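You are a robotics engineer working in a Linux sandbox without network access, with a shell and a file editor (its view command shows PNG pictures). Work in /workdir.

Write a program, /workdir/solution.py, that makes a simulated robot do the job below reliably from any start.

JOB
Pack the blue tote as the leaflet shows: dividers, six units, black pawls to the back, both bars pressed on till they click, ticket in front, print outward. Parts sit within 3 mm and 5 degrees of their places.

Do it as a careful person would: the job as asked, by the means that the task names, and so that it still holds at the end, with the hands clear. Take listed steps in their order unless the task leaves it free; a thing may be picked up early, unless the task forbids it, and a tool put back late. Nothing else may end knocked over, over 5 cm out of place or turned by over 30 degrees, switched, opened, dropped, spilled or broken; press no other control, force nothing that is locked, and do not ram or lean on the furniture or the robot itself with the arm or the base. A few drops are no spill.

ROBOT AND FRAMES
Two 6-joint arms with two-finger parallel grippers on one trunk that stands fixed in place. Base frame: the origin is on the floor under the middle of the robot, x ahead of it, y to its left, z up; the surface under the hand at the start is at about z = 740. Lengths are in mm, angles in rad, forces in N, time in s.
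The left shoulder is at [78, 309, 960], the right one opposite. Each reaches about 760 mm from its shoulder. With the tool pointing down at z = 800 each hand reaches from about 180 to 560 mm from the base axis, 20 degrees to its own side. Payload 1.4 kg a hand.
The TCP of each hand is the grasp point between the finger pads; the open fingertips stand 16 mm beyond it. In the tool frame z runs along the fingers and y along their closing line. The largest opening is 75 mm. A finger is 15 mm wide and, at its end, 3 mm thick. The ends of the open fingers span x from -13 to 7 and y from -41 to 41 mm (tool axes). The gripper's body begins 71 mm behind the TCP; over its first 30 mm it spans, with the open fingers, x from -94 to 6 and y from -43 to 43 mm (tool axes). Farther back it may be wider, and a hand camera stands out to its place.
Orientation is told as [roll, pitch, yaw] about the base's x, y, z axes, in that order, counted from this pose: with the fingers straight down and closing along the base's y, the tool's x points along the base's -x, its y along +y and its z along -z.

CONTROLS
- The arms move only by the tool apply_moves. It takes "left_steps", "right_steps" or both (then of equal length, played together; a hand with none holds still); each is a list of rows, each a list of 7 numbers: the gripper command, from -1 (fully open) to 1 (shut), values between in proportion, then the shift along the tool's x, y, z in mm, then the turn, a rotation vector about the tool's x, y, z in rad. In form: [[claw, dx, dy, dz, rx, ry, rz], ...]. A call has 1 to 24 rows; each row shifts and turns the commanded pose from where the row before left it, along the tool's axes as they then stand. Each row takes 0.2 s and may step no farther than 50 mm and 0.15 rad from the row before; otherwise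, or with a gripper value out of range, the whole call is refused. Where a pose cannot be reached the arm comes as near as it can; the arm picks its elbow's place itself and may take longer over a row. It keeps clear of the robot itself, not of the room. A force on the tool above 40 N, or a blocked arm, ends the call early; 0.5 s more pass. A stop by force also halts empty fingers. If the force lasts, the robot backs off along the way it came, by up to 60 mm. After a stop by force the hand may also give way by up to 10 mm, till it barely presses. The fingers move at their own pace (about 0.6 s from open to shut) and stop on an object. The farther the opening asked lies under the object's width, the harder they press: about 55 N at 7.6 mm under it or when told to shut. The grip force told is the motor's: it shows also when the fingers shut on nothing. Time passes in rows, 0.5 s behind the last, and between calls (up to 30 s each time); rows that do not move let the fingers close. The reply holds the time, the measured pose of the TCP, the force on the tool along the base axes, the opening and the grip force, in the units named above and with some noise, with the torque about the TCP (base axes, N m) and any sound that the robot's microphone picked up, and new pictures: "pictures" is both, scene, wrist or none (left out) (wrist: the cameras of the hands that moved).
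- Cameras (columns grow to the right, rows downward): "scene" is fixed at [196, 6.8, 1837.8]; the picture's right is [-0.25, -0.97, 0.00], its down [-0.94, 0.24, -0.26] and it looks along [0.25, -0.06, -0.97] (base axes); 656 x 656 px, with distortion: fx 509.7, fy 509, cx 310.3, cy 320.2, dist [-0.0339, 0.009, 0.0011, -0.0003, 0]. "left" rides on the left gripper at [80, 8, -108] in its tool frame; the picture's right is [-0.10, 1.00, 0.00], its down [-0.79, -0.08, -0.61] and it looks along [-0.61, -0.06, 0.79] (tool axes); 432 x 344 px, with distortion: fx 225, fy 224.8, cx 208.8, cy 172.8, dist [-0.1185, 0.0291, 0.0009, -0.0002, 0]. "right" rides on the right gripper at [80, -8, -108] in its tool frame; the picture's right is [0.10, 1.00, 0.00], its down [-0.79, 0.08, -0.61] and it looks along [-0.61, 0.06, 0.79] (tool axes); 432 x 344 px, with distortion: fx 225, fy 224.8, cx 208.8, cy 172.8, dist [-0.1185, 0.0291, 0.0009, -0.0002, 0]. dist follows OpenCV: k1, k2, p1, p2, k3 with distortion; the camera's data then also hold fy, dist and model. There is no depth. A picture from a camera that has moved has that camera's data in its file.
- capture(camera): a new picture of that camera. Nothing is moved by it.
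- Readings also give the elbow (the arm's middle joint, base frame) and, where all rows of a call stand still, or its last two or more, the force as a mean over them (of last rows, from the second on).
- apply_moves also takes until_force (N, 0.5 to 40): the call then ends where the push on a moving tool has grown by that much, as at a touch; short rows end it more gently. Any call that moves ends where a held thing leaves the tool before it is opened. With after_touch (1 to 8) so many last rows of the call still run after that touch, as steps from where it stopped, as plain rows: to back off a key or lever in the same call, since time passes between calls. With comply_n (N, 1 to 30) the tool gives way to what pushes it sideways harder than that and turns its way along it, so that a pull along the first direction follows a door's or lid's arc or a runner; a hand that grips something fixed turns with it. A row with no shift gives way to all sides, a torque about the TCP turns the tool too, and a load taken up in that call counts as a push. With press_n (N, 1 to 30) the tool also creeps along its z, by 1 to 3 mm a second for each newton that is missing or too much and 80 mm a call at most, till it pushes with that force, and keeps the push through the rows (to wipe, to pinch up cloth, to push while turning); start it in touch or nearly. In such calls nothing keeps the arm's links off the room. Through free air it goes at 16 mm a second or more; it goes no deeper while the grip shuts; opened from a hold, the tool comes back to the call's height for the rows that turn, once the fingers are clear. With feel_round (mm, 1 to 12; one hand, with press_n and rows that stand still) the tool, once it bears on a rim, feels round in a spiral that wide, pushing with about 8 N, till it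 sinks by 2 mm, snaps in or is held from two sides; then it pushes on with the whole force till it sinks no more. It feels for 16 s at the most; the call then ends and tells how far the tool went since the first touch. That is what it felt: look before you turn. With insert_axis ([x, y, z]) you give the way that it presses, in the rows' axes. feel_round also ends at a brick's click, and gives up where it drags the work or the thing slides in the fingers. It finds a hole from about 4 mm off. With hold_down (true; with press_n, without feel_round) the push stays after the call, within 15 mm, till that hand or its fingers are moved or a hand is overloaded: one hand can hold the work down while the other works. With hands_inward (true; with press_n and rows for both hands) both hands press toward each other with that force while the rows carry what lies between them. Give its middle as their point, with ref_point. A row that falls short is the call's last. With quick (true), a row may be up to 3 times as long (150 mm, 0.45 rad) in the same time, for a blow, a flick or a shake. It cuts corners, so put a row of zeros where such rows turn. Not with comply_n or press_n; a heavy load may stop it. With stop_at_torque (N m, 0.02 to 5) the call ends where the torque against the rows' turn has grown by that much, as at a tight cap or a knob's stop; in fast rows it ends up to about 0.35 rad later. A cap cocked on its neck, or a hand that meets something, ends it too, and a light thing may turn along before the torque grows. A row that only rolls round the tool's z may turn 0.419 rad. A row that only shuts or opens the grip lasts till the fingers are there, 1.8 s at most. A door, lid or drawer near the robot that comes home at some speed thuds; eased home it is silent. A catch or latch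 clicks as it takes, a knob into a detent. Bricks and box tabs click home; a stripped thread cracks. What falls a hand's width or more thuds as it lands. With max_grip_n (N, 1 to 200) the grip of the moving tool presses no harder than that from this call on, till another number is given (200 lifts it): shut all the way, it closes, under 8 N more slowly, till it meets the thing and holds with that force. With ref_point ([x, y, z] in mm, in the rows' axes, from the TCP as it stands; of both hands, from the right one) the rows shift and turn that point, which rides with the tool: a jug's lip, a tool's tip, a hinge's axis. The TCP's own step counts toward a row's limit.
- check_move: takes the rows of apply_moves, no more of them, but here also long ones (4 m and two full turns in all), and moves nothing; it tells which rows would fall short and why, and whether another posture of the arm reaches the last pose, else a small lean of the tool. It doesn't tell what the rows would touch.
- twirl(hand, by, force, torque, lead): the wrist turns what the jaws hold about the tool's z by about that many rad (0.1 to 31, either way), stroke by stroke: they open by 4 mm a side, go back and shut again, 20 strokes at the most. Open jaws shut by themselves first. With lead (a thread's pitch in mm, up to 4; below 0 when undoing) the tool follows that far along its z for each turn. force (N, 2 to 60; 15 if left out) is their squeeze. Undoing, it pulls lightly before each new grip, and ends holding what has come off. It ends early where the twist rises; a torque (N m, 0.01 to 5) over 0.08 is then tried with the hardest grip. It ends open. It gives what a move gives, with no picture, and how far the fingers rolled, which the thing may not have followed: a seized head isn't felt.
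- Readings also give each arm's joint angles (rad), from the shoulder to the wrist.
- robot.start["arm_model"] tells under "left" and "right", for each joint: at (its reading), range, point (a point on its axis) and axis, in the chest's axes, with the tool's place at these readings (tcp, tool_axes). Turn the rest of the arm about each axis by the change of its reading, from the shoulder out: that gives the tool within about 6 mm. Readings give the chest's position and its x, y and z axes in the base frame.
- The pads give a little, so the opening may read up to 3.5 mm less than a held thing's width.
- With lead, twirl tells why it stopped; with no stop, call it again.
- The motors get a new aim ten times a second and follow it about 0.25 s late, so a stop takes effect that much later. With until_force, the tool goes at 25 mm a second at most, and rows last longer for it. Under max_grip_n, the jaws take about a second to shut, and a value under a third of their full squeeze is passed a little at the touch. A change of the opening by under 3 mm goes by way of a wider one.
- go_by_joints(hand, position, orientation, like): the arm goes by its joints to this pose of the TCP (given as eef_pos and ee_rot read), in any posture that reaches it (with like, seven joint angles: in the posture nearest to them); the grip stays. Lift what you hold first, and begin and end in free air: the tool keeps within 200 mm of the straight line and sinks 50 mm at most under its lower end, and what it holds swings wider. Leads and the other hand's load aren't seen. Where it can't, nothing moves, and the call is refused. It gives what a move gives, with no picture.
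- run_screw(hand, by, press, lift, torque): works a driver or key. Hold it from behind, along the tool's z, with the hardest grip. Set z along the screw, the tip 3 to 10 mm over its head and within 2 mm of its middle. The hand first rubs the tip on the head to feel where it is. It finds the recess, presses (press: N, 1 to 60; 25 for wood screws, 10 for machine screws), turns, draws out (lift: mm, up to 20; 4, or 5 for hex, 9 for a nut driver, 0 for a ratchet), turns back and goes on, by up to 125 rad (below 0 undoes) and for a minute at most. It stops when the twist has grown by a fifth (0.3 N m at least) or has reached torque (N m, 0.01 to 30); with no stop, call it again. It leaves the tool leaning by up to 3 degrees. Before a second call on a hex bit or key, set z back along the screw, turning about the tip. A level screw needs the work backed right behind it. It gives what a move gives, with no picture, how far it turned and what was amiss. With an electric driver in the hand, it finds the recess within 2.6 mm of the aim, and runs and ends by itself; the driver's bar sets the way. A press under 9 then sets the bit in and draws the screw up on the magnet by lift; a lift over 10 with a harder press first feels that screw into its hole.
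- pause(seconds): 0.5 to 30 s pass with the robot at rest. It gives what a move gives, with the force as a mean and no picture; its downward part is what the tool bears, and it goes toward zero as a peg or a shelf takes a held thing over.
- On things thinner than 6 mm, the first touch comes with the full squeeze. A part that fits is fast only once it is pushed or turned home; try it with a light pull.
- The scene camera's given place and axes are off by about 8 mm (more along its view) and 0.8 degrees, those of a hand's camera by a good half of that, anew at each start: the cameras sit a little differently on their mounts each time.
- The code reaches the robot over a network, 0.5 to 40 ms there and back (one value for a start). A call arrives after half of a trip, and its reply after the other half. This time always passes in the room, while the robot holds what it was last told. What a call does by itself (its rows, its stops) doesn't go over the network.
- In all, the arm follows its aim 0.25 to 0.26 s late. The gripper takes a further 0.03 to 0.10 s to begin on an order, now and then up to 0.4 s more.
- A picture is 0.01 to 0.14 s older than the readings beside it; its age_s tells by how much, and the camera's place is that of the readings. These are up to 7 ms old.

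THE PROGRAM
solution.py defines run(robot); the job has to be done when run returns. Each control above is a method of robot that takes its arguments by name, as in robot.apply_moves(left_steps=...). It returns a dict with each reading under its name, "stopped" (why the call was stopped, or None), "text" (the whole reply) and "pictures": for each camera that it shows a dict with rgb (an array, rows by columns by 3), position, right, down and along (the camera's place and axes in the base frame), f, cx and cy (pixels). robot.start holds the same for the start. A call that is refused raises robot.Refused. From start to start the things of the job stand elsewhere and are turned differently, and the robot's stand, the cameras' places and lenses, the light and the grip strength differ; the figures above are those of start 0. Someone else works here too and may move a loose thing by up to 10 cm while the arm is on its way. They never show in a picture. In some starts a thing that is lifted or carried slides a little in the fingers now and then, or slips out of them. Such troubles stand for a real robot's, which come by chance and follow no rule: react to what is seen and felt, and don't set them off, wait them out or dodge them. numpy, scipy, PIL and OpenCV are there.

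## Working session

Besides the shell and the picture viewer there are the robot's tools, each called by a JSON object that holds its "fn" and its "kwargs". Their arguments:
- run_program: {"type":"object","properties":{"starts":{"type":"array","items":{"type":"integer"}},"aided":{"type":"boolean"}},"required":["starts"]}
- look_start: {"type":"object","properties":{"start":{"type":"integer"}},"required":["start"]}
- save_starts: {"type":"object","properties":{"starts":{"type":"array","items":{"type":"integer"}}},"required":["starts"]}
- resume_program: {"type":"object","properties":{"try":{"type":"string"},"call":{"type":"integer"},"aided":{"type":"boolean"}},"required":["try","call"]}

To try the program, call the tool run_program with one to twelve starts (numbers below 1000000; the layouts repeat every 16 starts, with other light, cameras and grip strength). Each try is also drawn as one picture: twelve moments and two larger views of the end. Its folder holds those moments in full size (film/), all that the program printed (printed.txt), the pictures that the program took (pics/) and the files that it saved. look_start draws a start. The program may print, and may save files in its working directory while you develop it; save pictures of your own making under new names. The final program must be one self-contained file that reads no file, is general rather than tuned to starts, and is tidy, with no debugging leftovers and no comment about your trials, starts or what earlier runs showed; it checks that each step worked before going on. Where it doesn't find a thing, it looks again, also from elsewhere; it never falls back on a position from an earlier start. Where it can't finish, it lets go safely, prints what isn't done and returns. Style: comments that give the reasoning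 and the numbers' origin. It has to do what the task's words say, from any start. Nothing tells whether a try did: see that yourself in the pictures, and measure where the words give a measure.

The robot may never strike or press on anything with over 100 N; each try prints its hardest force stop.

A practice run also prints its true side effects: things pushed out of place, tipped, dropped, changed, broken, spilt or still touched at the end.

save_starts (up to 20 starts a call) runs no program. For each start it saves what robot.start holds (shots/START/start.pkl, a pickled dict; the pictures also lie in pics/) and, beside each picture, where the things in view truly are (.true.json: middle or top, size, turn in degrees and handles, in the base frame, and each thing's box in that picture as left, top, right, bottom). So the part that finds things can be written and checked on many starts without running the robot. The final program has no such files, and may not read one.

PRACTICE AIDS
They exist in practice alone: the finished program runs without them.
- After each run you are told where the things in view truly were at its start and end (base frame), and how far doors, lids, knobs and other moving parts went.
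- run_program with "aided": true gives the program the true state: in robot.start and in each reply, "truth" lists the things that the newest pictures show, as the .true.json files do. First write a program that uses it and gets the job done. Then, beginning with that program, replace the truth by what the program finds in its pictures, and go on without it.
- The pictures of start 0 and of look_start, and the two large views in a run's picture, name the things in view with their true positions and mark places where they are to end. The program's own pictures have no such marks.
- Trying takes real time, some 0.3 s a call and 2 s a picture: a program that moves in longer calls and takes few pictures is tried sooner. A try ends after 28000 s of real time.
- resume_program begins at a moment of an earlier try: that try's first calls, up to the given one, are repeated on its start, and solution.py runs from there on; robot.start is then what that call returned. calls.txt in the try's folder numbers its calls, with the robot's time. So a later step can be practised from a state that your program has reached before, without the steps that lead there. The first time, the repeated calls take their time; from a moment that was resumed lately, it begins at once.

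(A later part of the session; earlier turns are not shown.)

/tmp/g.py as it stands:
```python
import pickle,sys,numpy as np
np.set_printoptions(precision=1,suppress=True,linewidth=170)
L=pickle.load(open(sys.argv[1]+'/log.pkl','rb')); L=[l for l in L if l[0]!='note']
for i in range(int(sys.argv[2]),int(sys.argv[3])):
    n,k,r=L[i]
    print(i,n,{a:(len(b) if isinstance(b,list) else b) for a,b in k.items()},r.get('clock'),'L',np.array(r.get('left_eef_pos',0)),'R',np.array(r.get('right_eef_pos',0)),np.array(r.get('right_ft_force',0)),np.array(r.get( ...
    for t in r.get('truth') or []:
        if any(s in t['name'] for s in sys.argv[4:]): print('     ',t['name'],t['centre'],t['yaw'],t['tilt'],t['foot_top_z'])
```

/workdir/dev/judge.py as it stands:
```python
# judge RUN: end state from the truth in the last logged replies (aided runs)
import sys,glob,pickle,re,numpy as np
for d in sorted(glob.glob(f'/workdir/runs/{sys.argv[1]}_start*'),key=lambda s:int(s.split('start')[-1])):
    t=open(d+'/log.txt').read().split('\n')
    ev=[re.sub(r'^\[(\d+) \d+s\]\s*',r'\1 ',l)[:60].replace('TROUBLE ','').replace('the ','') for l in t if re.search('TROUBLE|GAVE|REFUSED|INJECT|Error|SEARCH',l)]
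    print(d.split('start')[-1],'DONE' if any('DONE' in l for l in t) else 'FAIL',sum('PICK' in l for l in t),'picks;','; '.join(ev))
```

{"fn": "run_program", "kwargs": {"starts": [132,133,134,136,137,138,139,140,141,142,143,144], "aided": true}}

```text
start 132: the program ran to its end; ended at 1034 s after 602 calls; force stops 0; side effects: none; picture: runs/040_start132/film.png
truly, at the start (base frame, mm): long divider middle [490.0, -253.0, 777.0], turned 0.0 degrees; short divider middle [525.0, -177.0, 777.0], turned 0.0 degrees; short divider middle [500.0, -226.0, 777.0], turned -3.0 degrees; finished ratchet unit middle [380.0, 237.0, 767.0], turned 5.0 degrees; finished ratchet unit middle [403.0, 348.0, 767.0], turned 0.0 degrees; finished ratchet unit middle [501.0, 224.0, 767.0], turned -168.0 degrees; finished ratchet unit middle [516.0, 328.0, 767.0], turned 6.0 degrees; finished ratchet unit middle [653.0, 241.0, 767.0], turned -5.0 degrees; finished ratchet unit middle [684.0, 361.0, 767.0], turned -175.0 degrees; lot ticket middle [378.0, -198.0, 789.0], turned -90.0 degrees; yellow stacking bar middle [490.0, -291.0, 753.0], turned -90.0 degrees; yellow stacking bar middle [490.0, -331.0, 753.0], turned -90.0 degrees; folded blue t-shirt middle [369.0, 603.0, 769.0], turned -89.0 degrees; folded blue t-shirt middle [376.0, 606.0, 749.0], turned -91.0 degrees; jack board middle [354.0, -717.0, 755.0], turned -90.0 degrees; jack board middle [420.0, -717.0, 755.0], turned -90.0 degrees
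truly, at the end (base frame, mm): long divider middle [503.0, 15.0, 769.0], turned 90.0 degrees; short divider middle [503.0, 60.0, 769.0], turned 0.0 degrees; short divider middle [503.0, -29.0, 769.0], turned 0.0 degrees; finished ratchet unit middle [555.0, 105.0, 771.0], turned -180.0 degrees; finished ratchet unit middle [449.0, -73.0, 771.0], turned -180.0 degrees; finished ratchet unit middle [556.0, -75.0, 771.0], turned 180.0 degrees; finished ratchet unit middle [449.0, 15.0, 771.0], turned -180.0 degrees; finished ratchet unit middle [450.0, 103.0, 771.0], turned -180.0 degrees; finished ratchet unit middle [554.0, 14.0, 771.0], turned 180.0 degrees; lot ticket middle [394.0, 15.0, 791.0], turned -90.0 degrees; yellow stacking bar middle [502.0, -74.0, 805.0], turned -90.0 degrees; yellow stacking bar middle [503.0, 104.0, 805.0], turned -90.0 degrees; blue tote middle [503.0, 15.0, 772.0], turned -90.0 degrees; jack board middle [354.0, -717.0, 755.0], turned -90.0 degrees; jack board middle [420.0, -717.0, 755.0], turned -90.0 degrees; jack board middle [354.0, -777.0, 755.0], turned -90.0 degrees

start 133: the program ran to its end; ended at 947 s after 519 calls; force stops 0; side effects: none; picture: runs/040_start133/film.png
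truly, at the start (base frame, mm): long divider middle [440.0, -203.0, 777.0], turned 0.0 degrees; short divider middle [475.0, -127.0, 777.0], turned 0.0 degrees; short divider middle [475.0, -165.0, 777.0], turned 0.0 degrees; finished ratchet unit middle [338.0, 292.0, 767.0], turned 2.0 degrees; finished ratchet unit middle [342.0, 397.0, 767.0], turned -7.0 degrees; finished ratchet unit middle [461.0, 278.0, 767.0], turned -160.0 degrees; finished ratchet unit middle [459.0, 390.0, 767.0], turned 1.0 degrees; finished ratchet unit middle [587.0, 287.0, 767.0], turned 0.0 degrees; finished ratchet unit middle [687.0, 387.0, 767.0], turned 171.0 degrees; lot ticket middle [328.0, -148.0, 789.0], turned -90.0 degrees; yellow stacking bar middle [440.0, -241.0, 753.0], turned -90.0 degrees; yellow stacking bar middle [440.0, -281.0, 753.0], turned -90.0 degrees; blue tote middle [452.0, 65.0, 772.0], turned -90.0 degrees; folded blue t-shirt middle [319.0, 653.0, 769.0], turned -89.0 degrees
truly, at the end (base frame, mm): long divider middle [451.0, 65.0, 769.0], turned 90.0 degrees; short divider middle [451.0, 110.0, 769.0], turned 0.0 degrees; short divider middle [451.0, 21.0, 769.0], turned 0.0 degrees; finished ratchet unit middle [505.0, 153.0, 771.0], turned -180.0 degrees; finished ratchet unit middle [506.0, -24.0, 771.0], turned -180.0 degrees; finished ratchet unit middle [505.0, 64.0, 771.0], turned -180.0 degrees; finished ratchet unit middle [399.0, 65.0, 771.0], turned -180.0 degrees; finished ratchet unit middle [399.0, 153.0, 771.0], turned 180.0 degrees; lot ticket middle [343.0, 65.0, 791.0], turned -90.0 degrees; yellow stacking bar middle [452.0, 154.0, 805.0], turned -90.0 degrees; yellow stacking bar middle [452.0, -24.0, 805.0], turned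 -90.0 degrees; jack board middle [304.0, -667.0, 755.0], turned -90.0 degrees; blue tote middle [452.0, 65.0, 772.0], turned -90.0 degrees; jack board middle [370.0, -667.0, 755.0], turned -90.0 degrees; jack board middle [304.0, -727.0, 755.0], turned -90.0 degrees; jack board middle [370.0, -727.0, 755.0], turned -90.0 degrees

start 134: the program ran to its end; ended at 1070 s after 593 calls; force stops 0; side effects: none; picture: runs/040_start134/film.png
truly, at the start (base frame, mm): long divider middle [490.0, -303.0, 777.0], turned 0.0 degrees; short divider middle [525.0, -227.0, 777.0], turned 0.0 degrees; short divider middle [506.0, -253.0, 777.0], turned -1.0 degrees; finished ratchet unit middle [402.0, 175.0, 767.0], turned -1.0 degrees; finished ratchet unit middle [382.0, 287.0, 767.0], turned 12.0 degrees; finished ratchet unit middle [516.0, 180.0, 767.0], turned -178.0 degrees; finished ratchet unit middle [518.0, 298.0, 767.0], turned 5.0 degrees; finished ratchet unit middle [650.0, 194.0, 767.0], turned 5.0 degrees; finished ratchet unit middle [676.0, 306.0, 767.0], turned 165.0 degrees; lot ticket middle [378.0, -248.0, 789.0], turned -90.0 degrees; yellow stacking bar middle [490.0, -341.0, 753.0], turned -90.0 degrees; yellow stacking bar middle [490.0, -381.0, 753.0], turned -90.0 degrees; folded blue t-shirt middle [369.0, 553.0, 769.0], turned -89.0 degrees; folded blue t-shirt middle [376.0, 556.0, 749.0], turned -91.0 degrees; jack board middle [354.0, -767.0, 755.0], turned -90.0 degrees; jack board middle [420.0, -767.0, 755.0], turned -90.0 degrees
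truly, at the end (base frame, mm): long divider middle [488.0, -43.0, 769.0], turned 89.0 degrees; short divider middle [488.0, -88.0, 769.0], turned -1.0 degrees; short divider middle [489.0, 2.0, 769.0], turned -1.0 degrees; finished ratchet unit middle [540.0, -44.0, 771.0], turned 180.0 degrees; finished ratchet unit middle [542.0, 46.0, 771.0], turned 179.0 degrees; finished ratchet unit middle [539.0, -132.0, 771.0], turned 180.0 degrees; finished ratchet unit middle [434.0, -43.0, 771.0], turned 180.0 degrees; finished ratchet unit middle [437.0, 47.0, 771.0], turned 180.0 degrees; finished ratchet unit middle [434.0, -131.0, 771.0], turned 179.0 degrees; lot ticket middle [379.0, -42.0, 791.0], turned -91.0 degrees; yellow stacking bar middle [486.0, -132.0, 805.0], turned -91.0 degrees; yellow stacking bar middle [489.0, 46.0, 805.0], turned -91.0 degrees; folded blue t-shirt middle [369.0, 553.0, 769.0], turned -89.0 degrees; folded blue t-shirt middle [376.0, 556.0, 749.0], turned -91.0 degrees; jack board middle [354.0, -767.0, 755.0], turned -90.0 degrees; jack board middle [420.0, -767.0, 755.0], turned -90.0 degrees

start 136: the program ran to its end; ended at 1008 s after 569 calls; force stops 0; side effects: none; picture: runs/040_start136/film.png
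truly, at the start (base frame, mm): long divider middle [490.0, -203.0, 777.0], turned 0.0 degrees; short divider middle [526.0, -140.0, 777.0], turned 3.0 degrees; short divider middle [525.0, -165.0, 777.0], turned 0.0 degrees; finished ratchet unit middle [400.0, 284.0, 767.0], turned 3.0 degrees; finished ratchet unit middle [390.0, 388.0, 767.0], turned -6.0 degrees; finished ratchet unit middle [509.0, 288.0, 767.0], turned -180.0 degrees; finished ratchet unit middle [505.0, 406.0, 767.0], turned 9.0 degrees; finished ratchet unit middle [692.0, 293.0, 767.0], turned 4.0 degrees; finished ratchet unit middle [653.0, 395.0, 767.0], turned 174.0 degrees; lot ticket middle [378.0, -148.0, 789.0], turned -90.0 degrees; yellow stacking bar middle [490.0, -241.0, 753.0], turned -90.0 degrees; yellow stacking bar middle [490.0, -281.0, 753.0], turned -90.0 degrees; blue tote middle [502.0, 65.0, 772.0], turned -90.0 degrees; jack board middle [354.0, -667.0, 755.0], turned -90.0 degrees; jack board middle [420.0, -667.0, 755.0], turned -90.0 degrees; jack board middle [354.0, -727.0, 755.0], turned -90.0 degrees
truly, at the end (base frame, mm): long divider middle [502.0, 65.0, 769.0], turned 90.0 degrees; short divider middle [502.0, 21.0, 769.0], turned 0.0 degrees; short divider middle [502.0, 110.0, 769.0], turned 0.0 degrees; finished ratchet unit middle [451.0, 65.0, 771.0], turned -180.0 degrees; finished ratchet unit middle [450.0, -25.0, 771.0], turned -178.0 degrees; finished ratchet unit middle [555.0, -25.0, 771.0], turned 180.0 degrees; finished ratchet unit middle [556.0, 154.0, 771.0], turned -179.0 degrees; finished ratchet unit middle [451.0, 153.0, 771.0], turned -180.0 degrees; finished ratchet unit middle [554.0, 65.0, 771.0], turned 180.0 degrees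; lot ticket middle [395.0, 65.0, 791.0], turned -90.0 degrees; yellow stacking bar middle [502.0, 154.0, 805.0], turned -90.0 degrees; yellow stacking bar middle [502.0, -24.0, 805.0], turned -90.0 degrees; blue tote middle [502.0, 65.0, 772.0], turned -90.0 degrees; jack board middle [354.0, -667.0, 755.0], turned -90.0 degrees; jack board middle [420.0, -667.0, 755.0], turned -90.0 degrees; jack board middle [354.0, -727.0, 755.0], turned -90.0 degrees

start 137: the program ran to its end; ended at 1329 s after 756 calls; force stops 0; side effects: none; picture: runs/040_start137/film.png
truly, at the start (base frame, mm): long divider middle [540.0, -303.0, 777.0], turned 0.0 degrees; short divider middle [575.0, -227.0, 777.0], turned 0.0 degrees; short divider middle [570.0, -281.0, 777.0], turned 0.0 degrees; finished ratchet unit middle [446.0, 178.0, 767.0], turned -5.0 degrees; finished ratchet unit middle [434.0, 288.0, 767.0], turned -5.0 degrees; finished ratchet unit middle [559.0, 181.0, 767.0], turned 178.0 degrees; finished ratchet unit middle [562.0, 306.0, 767.0], turned 11.0 degrees; finished ratchet unit middle [704.0, 196.0, 767.0], turned 4.0 degrees; finished ratchet unit middle [814.0, 222.0, 767.0], turned 178.0 degrees; lot ticket middle [428.0, -248.0, 789.0], turned -90.0 degrees; yellow stacking bar middle [540.0, -341.0, 753.0], turned -90.0 degrees; yellow stacking bar middle [540.0, -381.0, 753.0], turned -90.0 degrees; folded blue t-shirt middle [419.0, 553.0, 769.0], turned -89.0 degrees; folded blue t-shirt middle [426.0, 556.0, 749.0], turned -91.0 degrees; jack board middle [404.0, -767.0, 755.0], turned -90.0 degrees; jack board middle [470.0, -767.0, 755.0], turned -90.0 degrees
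truly, at the end (base frame, mm): long divider middle [554.0, -34.0, 769.0], turned 90.0 degrees; short divider middle [555.0, -78.0, 769.0], turned 0.0 degrees; short divider middle [554.0, 11.0, 769.0], turned 0.0 degrees; finished ratchet unit middle [606.0, -35.0, 771.0], turned 179.0 degrees; finished ratchet unit middle [501.0, -122.0, 771.0], turned -180.0 degrees; finished ratchet unit middle [607.0, -124.0, 771.0], turned -179.0 degrees; finished ratchet unit middle [606.0, 56.0, 771.0], turned 180.0 degrees; finished ratchet unit middle [502.0, -33.0, 771.0], turned -180.0 degrees; finished ratchet unit middle [502.0, 55.0, 771.0], turned -180.0 degrees; lot ticket middle [445.0, -34.0, 791.0], turned -90.0 degrees; yellow stacking bar middle [554.0, -123.0, 805.0], turned -90.0 degrees; yellow stacking bar middle [554.0, 55.0, 805.0], turned -90.0 degrees; folded blue t-shirt middle [419.0, 553.0, 769.0], turned -89.0 degrees; folded blue t-shirt middle [426.0, 556.0, 749.0], turned -91.0 degrees; jack board middle [404.0, -767.0, 755.0], turned -90.0 degrees; jack board middle [470.0, -767.0, 755.0], turned -90.0 degrees

start 138: the program ran to its end; ended at 1152 s after 648 calls; force stops 0; side effects: none; picture: runs/040_start138/film.png
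truly, at the start (base frame, mm): long divider middle [540.0, -203.0, 777.0], turned 0.0 degrees; short divider middle [575.0, -127.0, 777.0], turned 0.0 degrees; short divider middle [566.0, -181.0, 777.0], turned -1.0 degrees; finished ratchet unit middle [444.0, 271.0, 767.0], turned 3.0 degrees; finished ratchet unit middle [434.0, 374.0, 767.0], turned -7.0 degrees; finished ratchet unit middle [570.0, 276.0, 767.0], turned -177.0 degrees; finished ratchet unit middle [545.0, 407.0, 767.0], turned -1.0 degrees; finished ratchet unit middle [687.0, 287.0, 767.0], turned 0.0 degrees; finished ratchet unit middle [715.0, 391.0, 767.0], turned 171.0 degrees; lot ticket middle [428.0, -148.0, 789.0], turned -90.0 degrees; yellow stacking bar middle [540.0, -241.0, 753.0], turned -90.0 degrees; yellow stacking bar middle [540.0, -281.0, 753.0], turned -90.0 degrees; blue tote middle [552.0, 65.0, 772.0], turned -90.0 degrees; jack board middle [404.0, -667.0, 755.0], turned -90.0 degrees; jack board middle [470.0, -667.0, 755.0], turned -90.0 degrees; jack board middle [404.0, -727.0, 755.0], turned -90.0 degrees
truly, at the end (base frame, mm): long divider middle [551.0, 65.0, 769.0], turned 90.0 degrees; short divider middle [552.0, 110.0, 769.0], turned 0.0 degrees; short divider middle [551.0, 21.0, 769.0], turned 0.0 degrees; finished ratchet unit middle [603.0, 65.0, 771.0], turned 179.0 degrees; finished ratchet unit middle [499.0, -24.0, 771.0], turned 180.0 degrees; finished ratchet unit middle [604.0, -24.0, 771.0], turned 179.0 degrees; finished ratchet unit middle [604.0, 155.0, 771.0], turned -179.0 degrees; finished ratchet unit middle [499.0, 154.0, 771.0], turned -179.0 degrees; finished ratchet unit middle [499.0, 66.0, 771.0], turned 180.0 degrees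; lot ticket middle [444.0, 66.0, 791.0], turned -90.0 degrees; yellow stacking bar middle [552.0, 154.0, 805.0], turned -90.0 degrees; yellow stacking bar middle [552.0, -24.0, 805.0], turned -90.0 degrees; folded blue t-shirt middle [419.0, 653.0, 769.0], turned -89.0 degrees; folded blue t-shirt middle [426.0, 656.0, 749.0], turned -91.0 degrees; jack board middle [404.0, -667.0, 755.0], turned -90.0 degrees; jack board middle [404.0, -727.0, 755.0], turned -90.0 degrees

start 139: the program ran to its end; ended at 1045 s after 584 calls; force stops 0; side effects: none; picture: runs/040_start139/film.png
truly, at the start (base frame, mm): long divider middle [540.0, -253.0, 777.0], turned 0.0 degrees; short divider middle [575.0, -177.0, 777.0], turned 0.0 degrees; short divider middle [570.0, -211.0, 777.0], turned -4.0 degrees; finished ratchet unit middle [425.0, 238.0, 767.0], turned -7.0 degrees; finished ratchet unit middle [442.0, 361.0, 767.0], turned -3.0 degrees; finished ratchet unit middle [552.0, 234.0, 767.0], turned 168.0 degrees; finished ratchet unit middle [573.0, 354.0, 767.0], turned 6.0 degrees; finished ratchet unit middle [687.0, 237.0, 767.0], turned 0.0 degrees; finished ratchet unit middle [701.0, 362.0, 767.0], turned 177.0 degrees; lot ticket middle [428.0, -198.0, 789.0], turned -90.0 degrees; yellow stacking bar middle [540.0, -291.0, 753.0], turned -90.0 degrees; yellow stacking bar middle [540.0, -331.0, 753.0], turned -90.0 degrees; folded blue t-shirt middle [418.0, 603.0, 769.0], turned -89.0 degrees; folded blue t-shirt middle [425.0, 606.0, 749.0], turned -91.0 degrees; jack board middle [404.0, -717.0, 755.0], turned -90.0 degrees; jack board middle [470.0, -717.0, 755.0], turned -90.0 degrees
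truly, at the end (base frame, mm): long divider middle [552.0, 16.0, 769.0], turned 90.0 degrees; short divider middle [552.0, -28.0, 769.0], turned 0.0 degrees; short divider middle [552.0, 61.0, 769.0], turned 0.0 degrees; finished ratchet unit middle [605.0, -73.0, 771.0], turned -180.0 degrees; finished ratchet unit middle [605.0, 15.0, 771.0], turned -180.0 degrees; finished ratchet unit middle [499.0, -73.0, 771.0], turned 180.0 degrees; finished ratchet unit middle [498.0, 16.0, 771.0], turned -180.0 degrees; finished ratchet unit middle [499.0, 105.0, 771.0], turned 179.0 degrees; finished ratchet unit middle [604.0, 104.0, 771.0], turned -179.0 degrees; lot ticket middle [444.0, 15.0, 791.0], turned -90.0 degrees; yellow stacking bar middle [552.0, -73.0, 805.0], turned -90.0 degrees; yellow stacking bar middle [552.0, 105.0, 805.0], turned -90.0 degrees; folded blue t-shirt middle [418.0, 603.0, 769.0], turned -89.0 degrees; folded blue t-shirt middle [425.0, 606.0, 749.0], turned -91.0 degrees; jack board middle [404.0, -717.0, 755.0], turned -90.0 degrees; jack board middle [470.0, -717.0, 755.0], turned -90.0 degrees

start 140: the program ran to its end; ended at 860 s after 477 calls; force stops 0; side effects: none; picture: runs/040_start140/film.png
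truly, at the start (base frame, mm): long divider middle [440.0, -253.0, 777.0], turned 0.0 degrees; short divider middle [467.0, -188.0, 777.0], turned -4.0 degrees; short divider middle [475.0, -215.0, 777.0], turned 0.0 degrees; finished ratchet unit middle [335.0, 234.0, 767.0], turned 15.0 degrees; finished ratchet unit middle [333.0, 351.0, 767.0], turned 3.0 degrees; finished ratchet unit middle [472.0, 226.0, 767.0], turned -173.0 degrees; finished ratchet unit middle [463.0, 363.0, 767.0], turned 5.0 degrees; finished ratchet unit middle [587.0, 237.0, 767.0], turned 0.0 degrees; finished ratchet unit middle [619.0, 344.0, 767.0], turned -178.0 degrees; lot ticket middle [328.0, -198.0, 789.0], turned -90.0 degrees; yellow stacking bar middle [440.0, -291.0, 753.0], turned -90.0 degrees; yellow stacking bar middle [440.0, -331.0, 753.0], turned -90.0 degrees; blue tote middle [452.0, 15.0, 772.0], turned -90.0 degrees; jack board middle [304.0, -717.0, 755.0], turned -90.0 degrees; jack board middle [370.0, -717.0, 755.0], turned -90.0 degrees; jack board middle [436.0, -717.0, 755.0], turned -90.0 degrees
truly, at the end (base frame, mm): long divider middle [452.0, 15.0, 769.0], turned 90.0 degrees; short divider middle [453.0, -30.0, 769.0], turned 0.0 degrees; short divider middle [452.0, 59.0, 769.0], turned 0.0 degrees; finished ratchet unit middle [400.0, 16.0, 771.0], turned 180.0 degrees; finished ratchet unit middle [400.0, -74.0, 771.0], turned -180.0 degrees; finished ratchet unit middle [504.0, -74.0, 771.0], turned -179.0 degrees; finished ratchet unit middle [505.0, 104.0, 771.0], turned -180.0 degrees; finished ratchet unit middle [400.0, 104.0, 771.0], turned -180.0 degrees; finished ratchet unit middle [504.0, 15.0, 771.0], turned -180.0 degrees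; lot ticket middle [344.0, 14.0, 791.0], turned -90.0 degrees; yellow stacking bar middle [452.0, -74.0, 805.0], turned -90.0 degrees; yellow stacking bar middle [452.0, 104.0, 805.0], turned -90.0 degrees; blue tote middle [452.0, 15.0, 772.0], turned -90.0 degrees; jack board middle [304.0, -717.0, 755.0], turned -90.0 degrees; jack board middle [370.0, -717.0, 755.0], turned -90.0 degrees; jack board middle [304.0, -777.0, 755.0], turned -90.0 degrees

start 141: the program ran to its end; ended at 988 s after 542 calls; force stops 0; side effects: none; picture: runs/040_start141/film.png
truly, at the start (base frame, mm): long divider middle [390.0, -153.0, 777.0], turned 0.0 degrees; short divider middle [425.0, -77.0, 777.0], turned 0.0 degrees; short divider middle [411.0, -123.0, 777.0], turned 1.0 degrees; finished ratchet unit middle [306.0, 329.0, 767.0], turned 0.0 degrees; finished ratchet unit middle [283.0, 432.0, 767.0], turned -17.0 degrees; finished ratchet unit middle [427.0, 333.0, 767.0], turned 175.0 degrees; finished ratchet unit middle [416.0, 446.0, 767.0], turned 18.0 degrees; finished ratchet unit middle [548.0, 342.0, 767.0], turned 6.0 degrees; finished ratchet unit middle [550.0, 449.0, 767.0], turned 166.0 degrees; lot ticket middle [278.0, -98.0, 789.0], turned -90.0 degrees; yellow stacking bar middle [390.0, -191.0, 753.0], turned -90.0 degrees; yellow stacking bar middle [390.0, -231.0, 753.0], turned -90.0 degrees; blue tote middle [402.0, 115.0, 772.0], turned -90.0 degrees; leaflet middle [642.0, 75.0, 873.0], turned -90.0 degrees; folded blue t-shirt middle [269.0, 703.0, 769.0], turned -89.0 degrees
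truly, at the end (base frame, mm): long divider middle [405.0, 115.0, 769.0], turned 90.0 degrees; short divider middle [405.0, 160.0, 769.0], turned 0.0 degrees; short divider middle [406.0, 71.0, 769.0], turned 0.0 degrees; finished ratchet unit middle [458.0, 115.0, 771.0], turned 180.0 degrees; finished ratchet unit middle [353.0, 26.0, 771.0], turned -180.0 degrees; finished ratchet unit middle [457.0, 28.0, 771.0], turned 180.0 degrees; finished ratchet unit middle [458.0, 203.0, 771.0], turned -180.0 degrees; finished ratchet unit middle [352.0, 204.0, 771.0], turned 179.0 degrees; finished ratchet unit middle [353.0, 116.0, 771.0], turned 179.0 degrees; lot ticket middle [297.0, 116.0, 791.0], turned -90.0 degrees; yellow stacking bar middle [405.0, 204.0, 805.0], turned -90.0 degrees; yellow stacking bar middle [405.0, 26.0, 805.0], turned -90.0 degrees; jack board middle [254.0, -617.0, 755.0], turned -90.0 degrees; jack board middle [320.0, -617.0, 755.0], turned -90.0 degrees; jack board middle [254.0, -677.0, 755.0], turned -90.0 degrees; jack board middle [320.0, -677.0, 755.0], turned -90.0 degrees

start 142: the program ran to its end; ended at 1136 s after 657 calls; force stops 0; side effects: none; picture: runs/040_start142/film.png
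truly, at the start (base frame, mm): long divider middle [540.0, -353.0, 777.0], turned 0.0 degrees; short divider middle [564.0, -289.0, 777.0], turned -2.0 degrees; short divider middle [575.0, -315.0, 777.0], turned 0.0 degrees; finished ratchet unit middle [435.0, 132.0, 767.0], turned 13.0 degrees; finished ratchet unit middle [429.0, 247.0, 767.0], turned -20.0 degrees; finished ratchet unit middle [565.0, 135.0, 767.0], turned 167.0 degrees; finished ratchet unit middle [560.0, 257.0, 767.0], turned 5.0 degrees; finished ratchet unit middle [704.0, 145.0, 767.0], turned 4.0 degrees; finished ratchet unit middle [725.0, 254.0, 767.0], turned -170.0 degrees; lot ticket middle [428.0, -298.0, 789.0], turned -90.0 degrees; yellow stacking bar middle [540.0, -391.0, 753.0], turned -90.0 degrees; yellow stacking bar middle [540.0, -431.0, 753.0], turned -90.0 degrees; blue tote middle [552.0, -85.0, 772.0], turned -90.0 degrees; jack board middle [404.0, -817.0, 755.0], turned -90.0 degrees
truly, at the end (base frame, mm): long divider middle [553.0, -85.0, 769.0], turned 90.0 degrees; short divider middle [553.0, -40.0, 769.0], turned 0.0 degrees; short divider middle [554.0, -129.0, 769.0], turned 0.0 degrees; finished ratchet unit middle [500.0, -174.0, 771.0], turned 180.0 degrees; finished ratchet unit middle [607.0, -85.0, 771.0], turned 178.0 degrees; finished ratchet unit middle [605.0, -172.0, 771.0], turned 180.0 degrees; finished ratchet unit middle [606.0, 3.0, 771.0], turned -179.0 degrees; finished ratchet unit middle [500.0, 3.0, 771.0], turned -179.0 degrees; finished ratchet unit middle [501.0, -85.0, 771.0], turned -180.0 degrees; lot ticket middle [444.0, -85.0, 791.0], turned -90.0 degrees; yellow stacking bar middle [553.0, 4.0, 805.0], turned -90.0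 degrees; yellow stacking bar middle [553.0, -174.0, 805.0], turned -90.0 degrees; folded blue t-shirt middle [419.0, 503.0, 769.0], turned -89.0 degrees; folded blue t-shirt middle [426.0, 506.0, 749.0], turned -91.0 degrees; jack board middle [404.0, -817.0, 755.0], turned -90.0 degrees

start 143: the program ran to its end; ended at 1103 s after 629 calls; force stops 0; side effects: none; picture: runs/040_start143/film.png
truly, at the start (base frame, mm): long divider middle [490.0, -203.0, 777.0], turned 0.0 degrees; short divider middle [521.0, -136.0, 777.0], turned 0.0 degrees; short divider middle [526.0, -180.0, 777.0], turned 1.0 degrees; finished ratchet unit middle [378.0, 284.0, 767.0], turned -2.0 degrees; finished ratchet unit middle [384.0, 397.0, 767.0], turned 10.0 degrees; finished ratchet unit middle [502.0, 286.0, 767.0], turned -161.0 degrees; finished ratchet unit middle [506.0, 404.0, 767.0], turned -1.0 degrees; finished ratchet unit middle [620.0, 292.0, 767.0], turned 1.0 degrees; finished ratchet unit middle [629.0, 398.0, 767.0], turned -177.0 degrees; lot ticket middle [378.0, -148.0, 789.0], turned -90.0 degrees; yellow stacking bar middle [490.0, -241.0, 753.0], turned -90.0 degrees; yellow stacking bar middle [490.0, -281.0, 753.0], turned -90.0 degrees; jack board middle [354.0, -667.0, 755.0], turned -90.0 degrees; jack board middle [420.0, -667.0, 755.0], turned -90.0 degrees; blue tote middle [502.0, 65.0, 772.0], turned -90.0 degrees; jack board middle [354.0, -727.0, 755.0], turned -90.0 degrees
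truly, at the end (base frame, mm): long divider middle [497.0, 58.0, 769.0], turned 89.0 degrees; short divider middle [498.0, 103.0, 769.0], turned -1.0 degrees; short divider middle [497.0, 13.0, 769.0], turned -1.0 degrees; finished ratchet unit middle [551.0, 145.0, 771.0], turned 180.0 degrees; finished ratchet unit middle [445.0, -30.0, 771.0], turned 180.0 degrees; finished ratchet unit middle [549.0, -31.0, 771.0], turned 179.0 degrees; finished ratchet unit middle [446.0, 57.0, 771.0], turned 180.0 degrees; finished ratchet unit middle [446.0, 148.0, 771.0], turned 179.0 degrees; finished ratchet unit middle [551.0, 57.0, 771.0], turned 179.0 degrees; lot ticket middle [390.0, 60.0, 791.0], turned -91.0 degrees; yellow stacking bar middle [499.0, 147.0, 805.0], turned -91.0 degrees; yellow stacking bar middle [496.0, -31.0, 805.0], turned -91.0 degrees; blue tote middle [498.0, 58.0, 772.0], turned -91.0 degrees; jack board middle [354.0, -667.0, 755.0], turned -90.0 degrees; jack board middle [420.0, -667.0, 755.0], turned -90.0 degrees; jack board middle [354.0, -727.0, 755.0], turned -90.0 degrees

start 144: the program ran to its end; ended at 1223 s after 711 calls; force stops 0; side effects: none; picture: runs/040_start144/film.png
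truly, at the start (base frame, mm): long divider middle [540.0, -353.0, 777.0], turned 0.0 degrees; short divider middle [575.0, -277.0, 777.0], turned 0.0 degrees; short divider middle [557.0, -307.0, 777.0], turned 0.0 degrees; finished ratchet unit middle [441.0, 126.0, 767.0], turned 11.0 degrees; finished ratchet unit middle [433.0, 239.0, 767.0], turned -7.0 degrees; finished ratchet unit middle [572.0, 143.0, 767.0], turned -178.0 degrees; finished ratchet unit middle [572.0, 259.0, 767.0], turned 0.0 degrees; finished ratchet unit middle [687.0, 137.0, 767.0], turned 0.0 degrees; finished ratchet unit middle [689.0, 244.0, 767.0], turned 180.0 degrees; lot ticket middle [428.0, -298.0, 789.0], turned -90.0 degrees; yellow stacking bar middle [540.0, -391.0, 753.0], turned -90.0 degrees; yellow stacking bar middle [540.0, -431.0, 753.0], turned -90.0 degrees; folded blue t-shirt middle [419.0, 503.0, 769.0], turned -89.0 degrees; folded blue t-shirt middle [426.0, 506.0, 749.0], turned -91.0 degrees; jack board middle [404.0, -817.0, 755.0], turned -90.0 degrees
truly, at the end (base frame, mm): long divider middle [534.0, -92.0, 769.0], turned 89.0 degrees; short divider middle [533.0, -137.0, 769.0], turned -1.0 degrees; short divider middle [534.0, -47.0, 769.0], turned -1.0 degrees; finished ratchet unit middle [583.0, -182.0, 771.0], turned 178.0 degrees; finished ratchet unit middle [586.0, -91.0, 771.0], turned 178.0 degrees; finished ratchet unit middle [480.0, -180.0, 771.0], turned 178.0 degrees; finished ratchet unit middle [480.0, -91.0, 771.0], turned 179.0 degrees; finished ratchet unit middle [483.0, -2.0, 771.0], turned 179.0 degrees; finished ratchet unit middle [589.0, -2.0, 771.0], turned 180.0 degrees; lot ticket middle [426.0, -90.0, 791.0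], turned -91.0 degrees; yellow stacking bar middle [536.0, -3.0, 805.0], turned -91.0 degrees; yellow stacking bar middle [532.0, -181.0, 805.0], turned -91.0 degrees; folded blue t-shirt middle [419.0, 503.0, 769.0], turned -89.0 degrees; folded blue t-shirt middle [426.0, 506.0, 749.0], turned -91.0 degrees; jack board middle [404.0, -817.0, 755.0], turned -90.0 degrees
```

```bash
cd /workdir; python dev/judge.py 039; python dev/judge.py 040
```

```text
122 DONE 14 picks; 
131 DONE 18 picks; 
132 DONE 17 picks; 496 bar does not go in
133 DONE 12 picks; 404 bar does not go in
134 DONE 15 picks; 129 short divider does not go in
136 DONE 14 picks; 
137 DONE 20 picks; 108 short divider does not go in; 538 SEARCH unit [718.9 240.8 740.2] r[ 0.  -0.1 -1.9]
138 DONE 17 picks; 
139 DONE 16 picks; 
140 DONE 12 picks; 
141 DONE 14 picks; 513 left arm did not get there: None; 515 left arm did not get there: None; 517 left arm did not get there: None
142 DONE 18 picks; 
143 DONE 16 picks; 83 long divider does not go in; 186 short divider does not go in; 408 unit is not where it was; 408 SEARCH unit [619.8 286.1 740. ] r[  0.    0.  179.4]
144 DONE 18 picks; 133 short divider does not go in
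```

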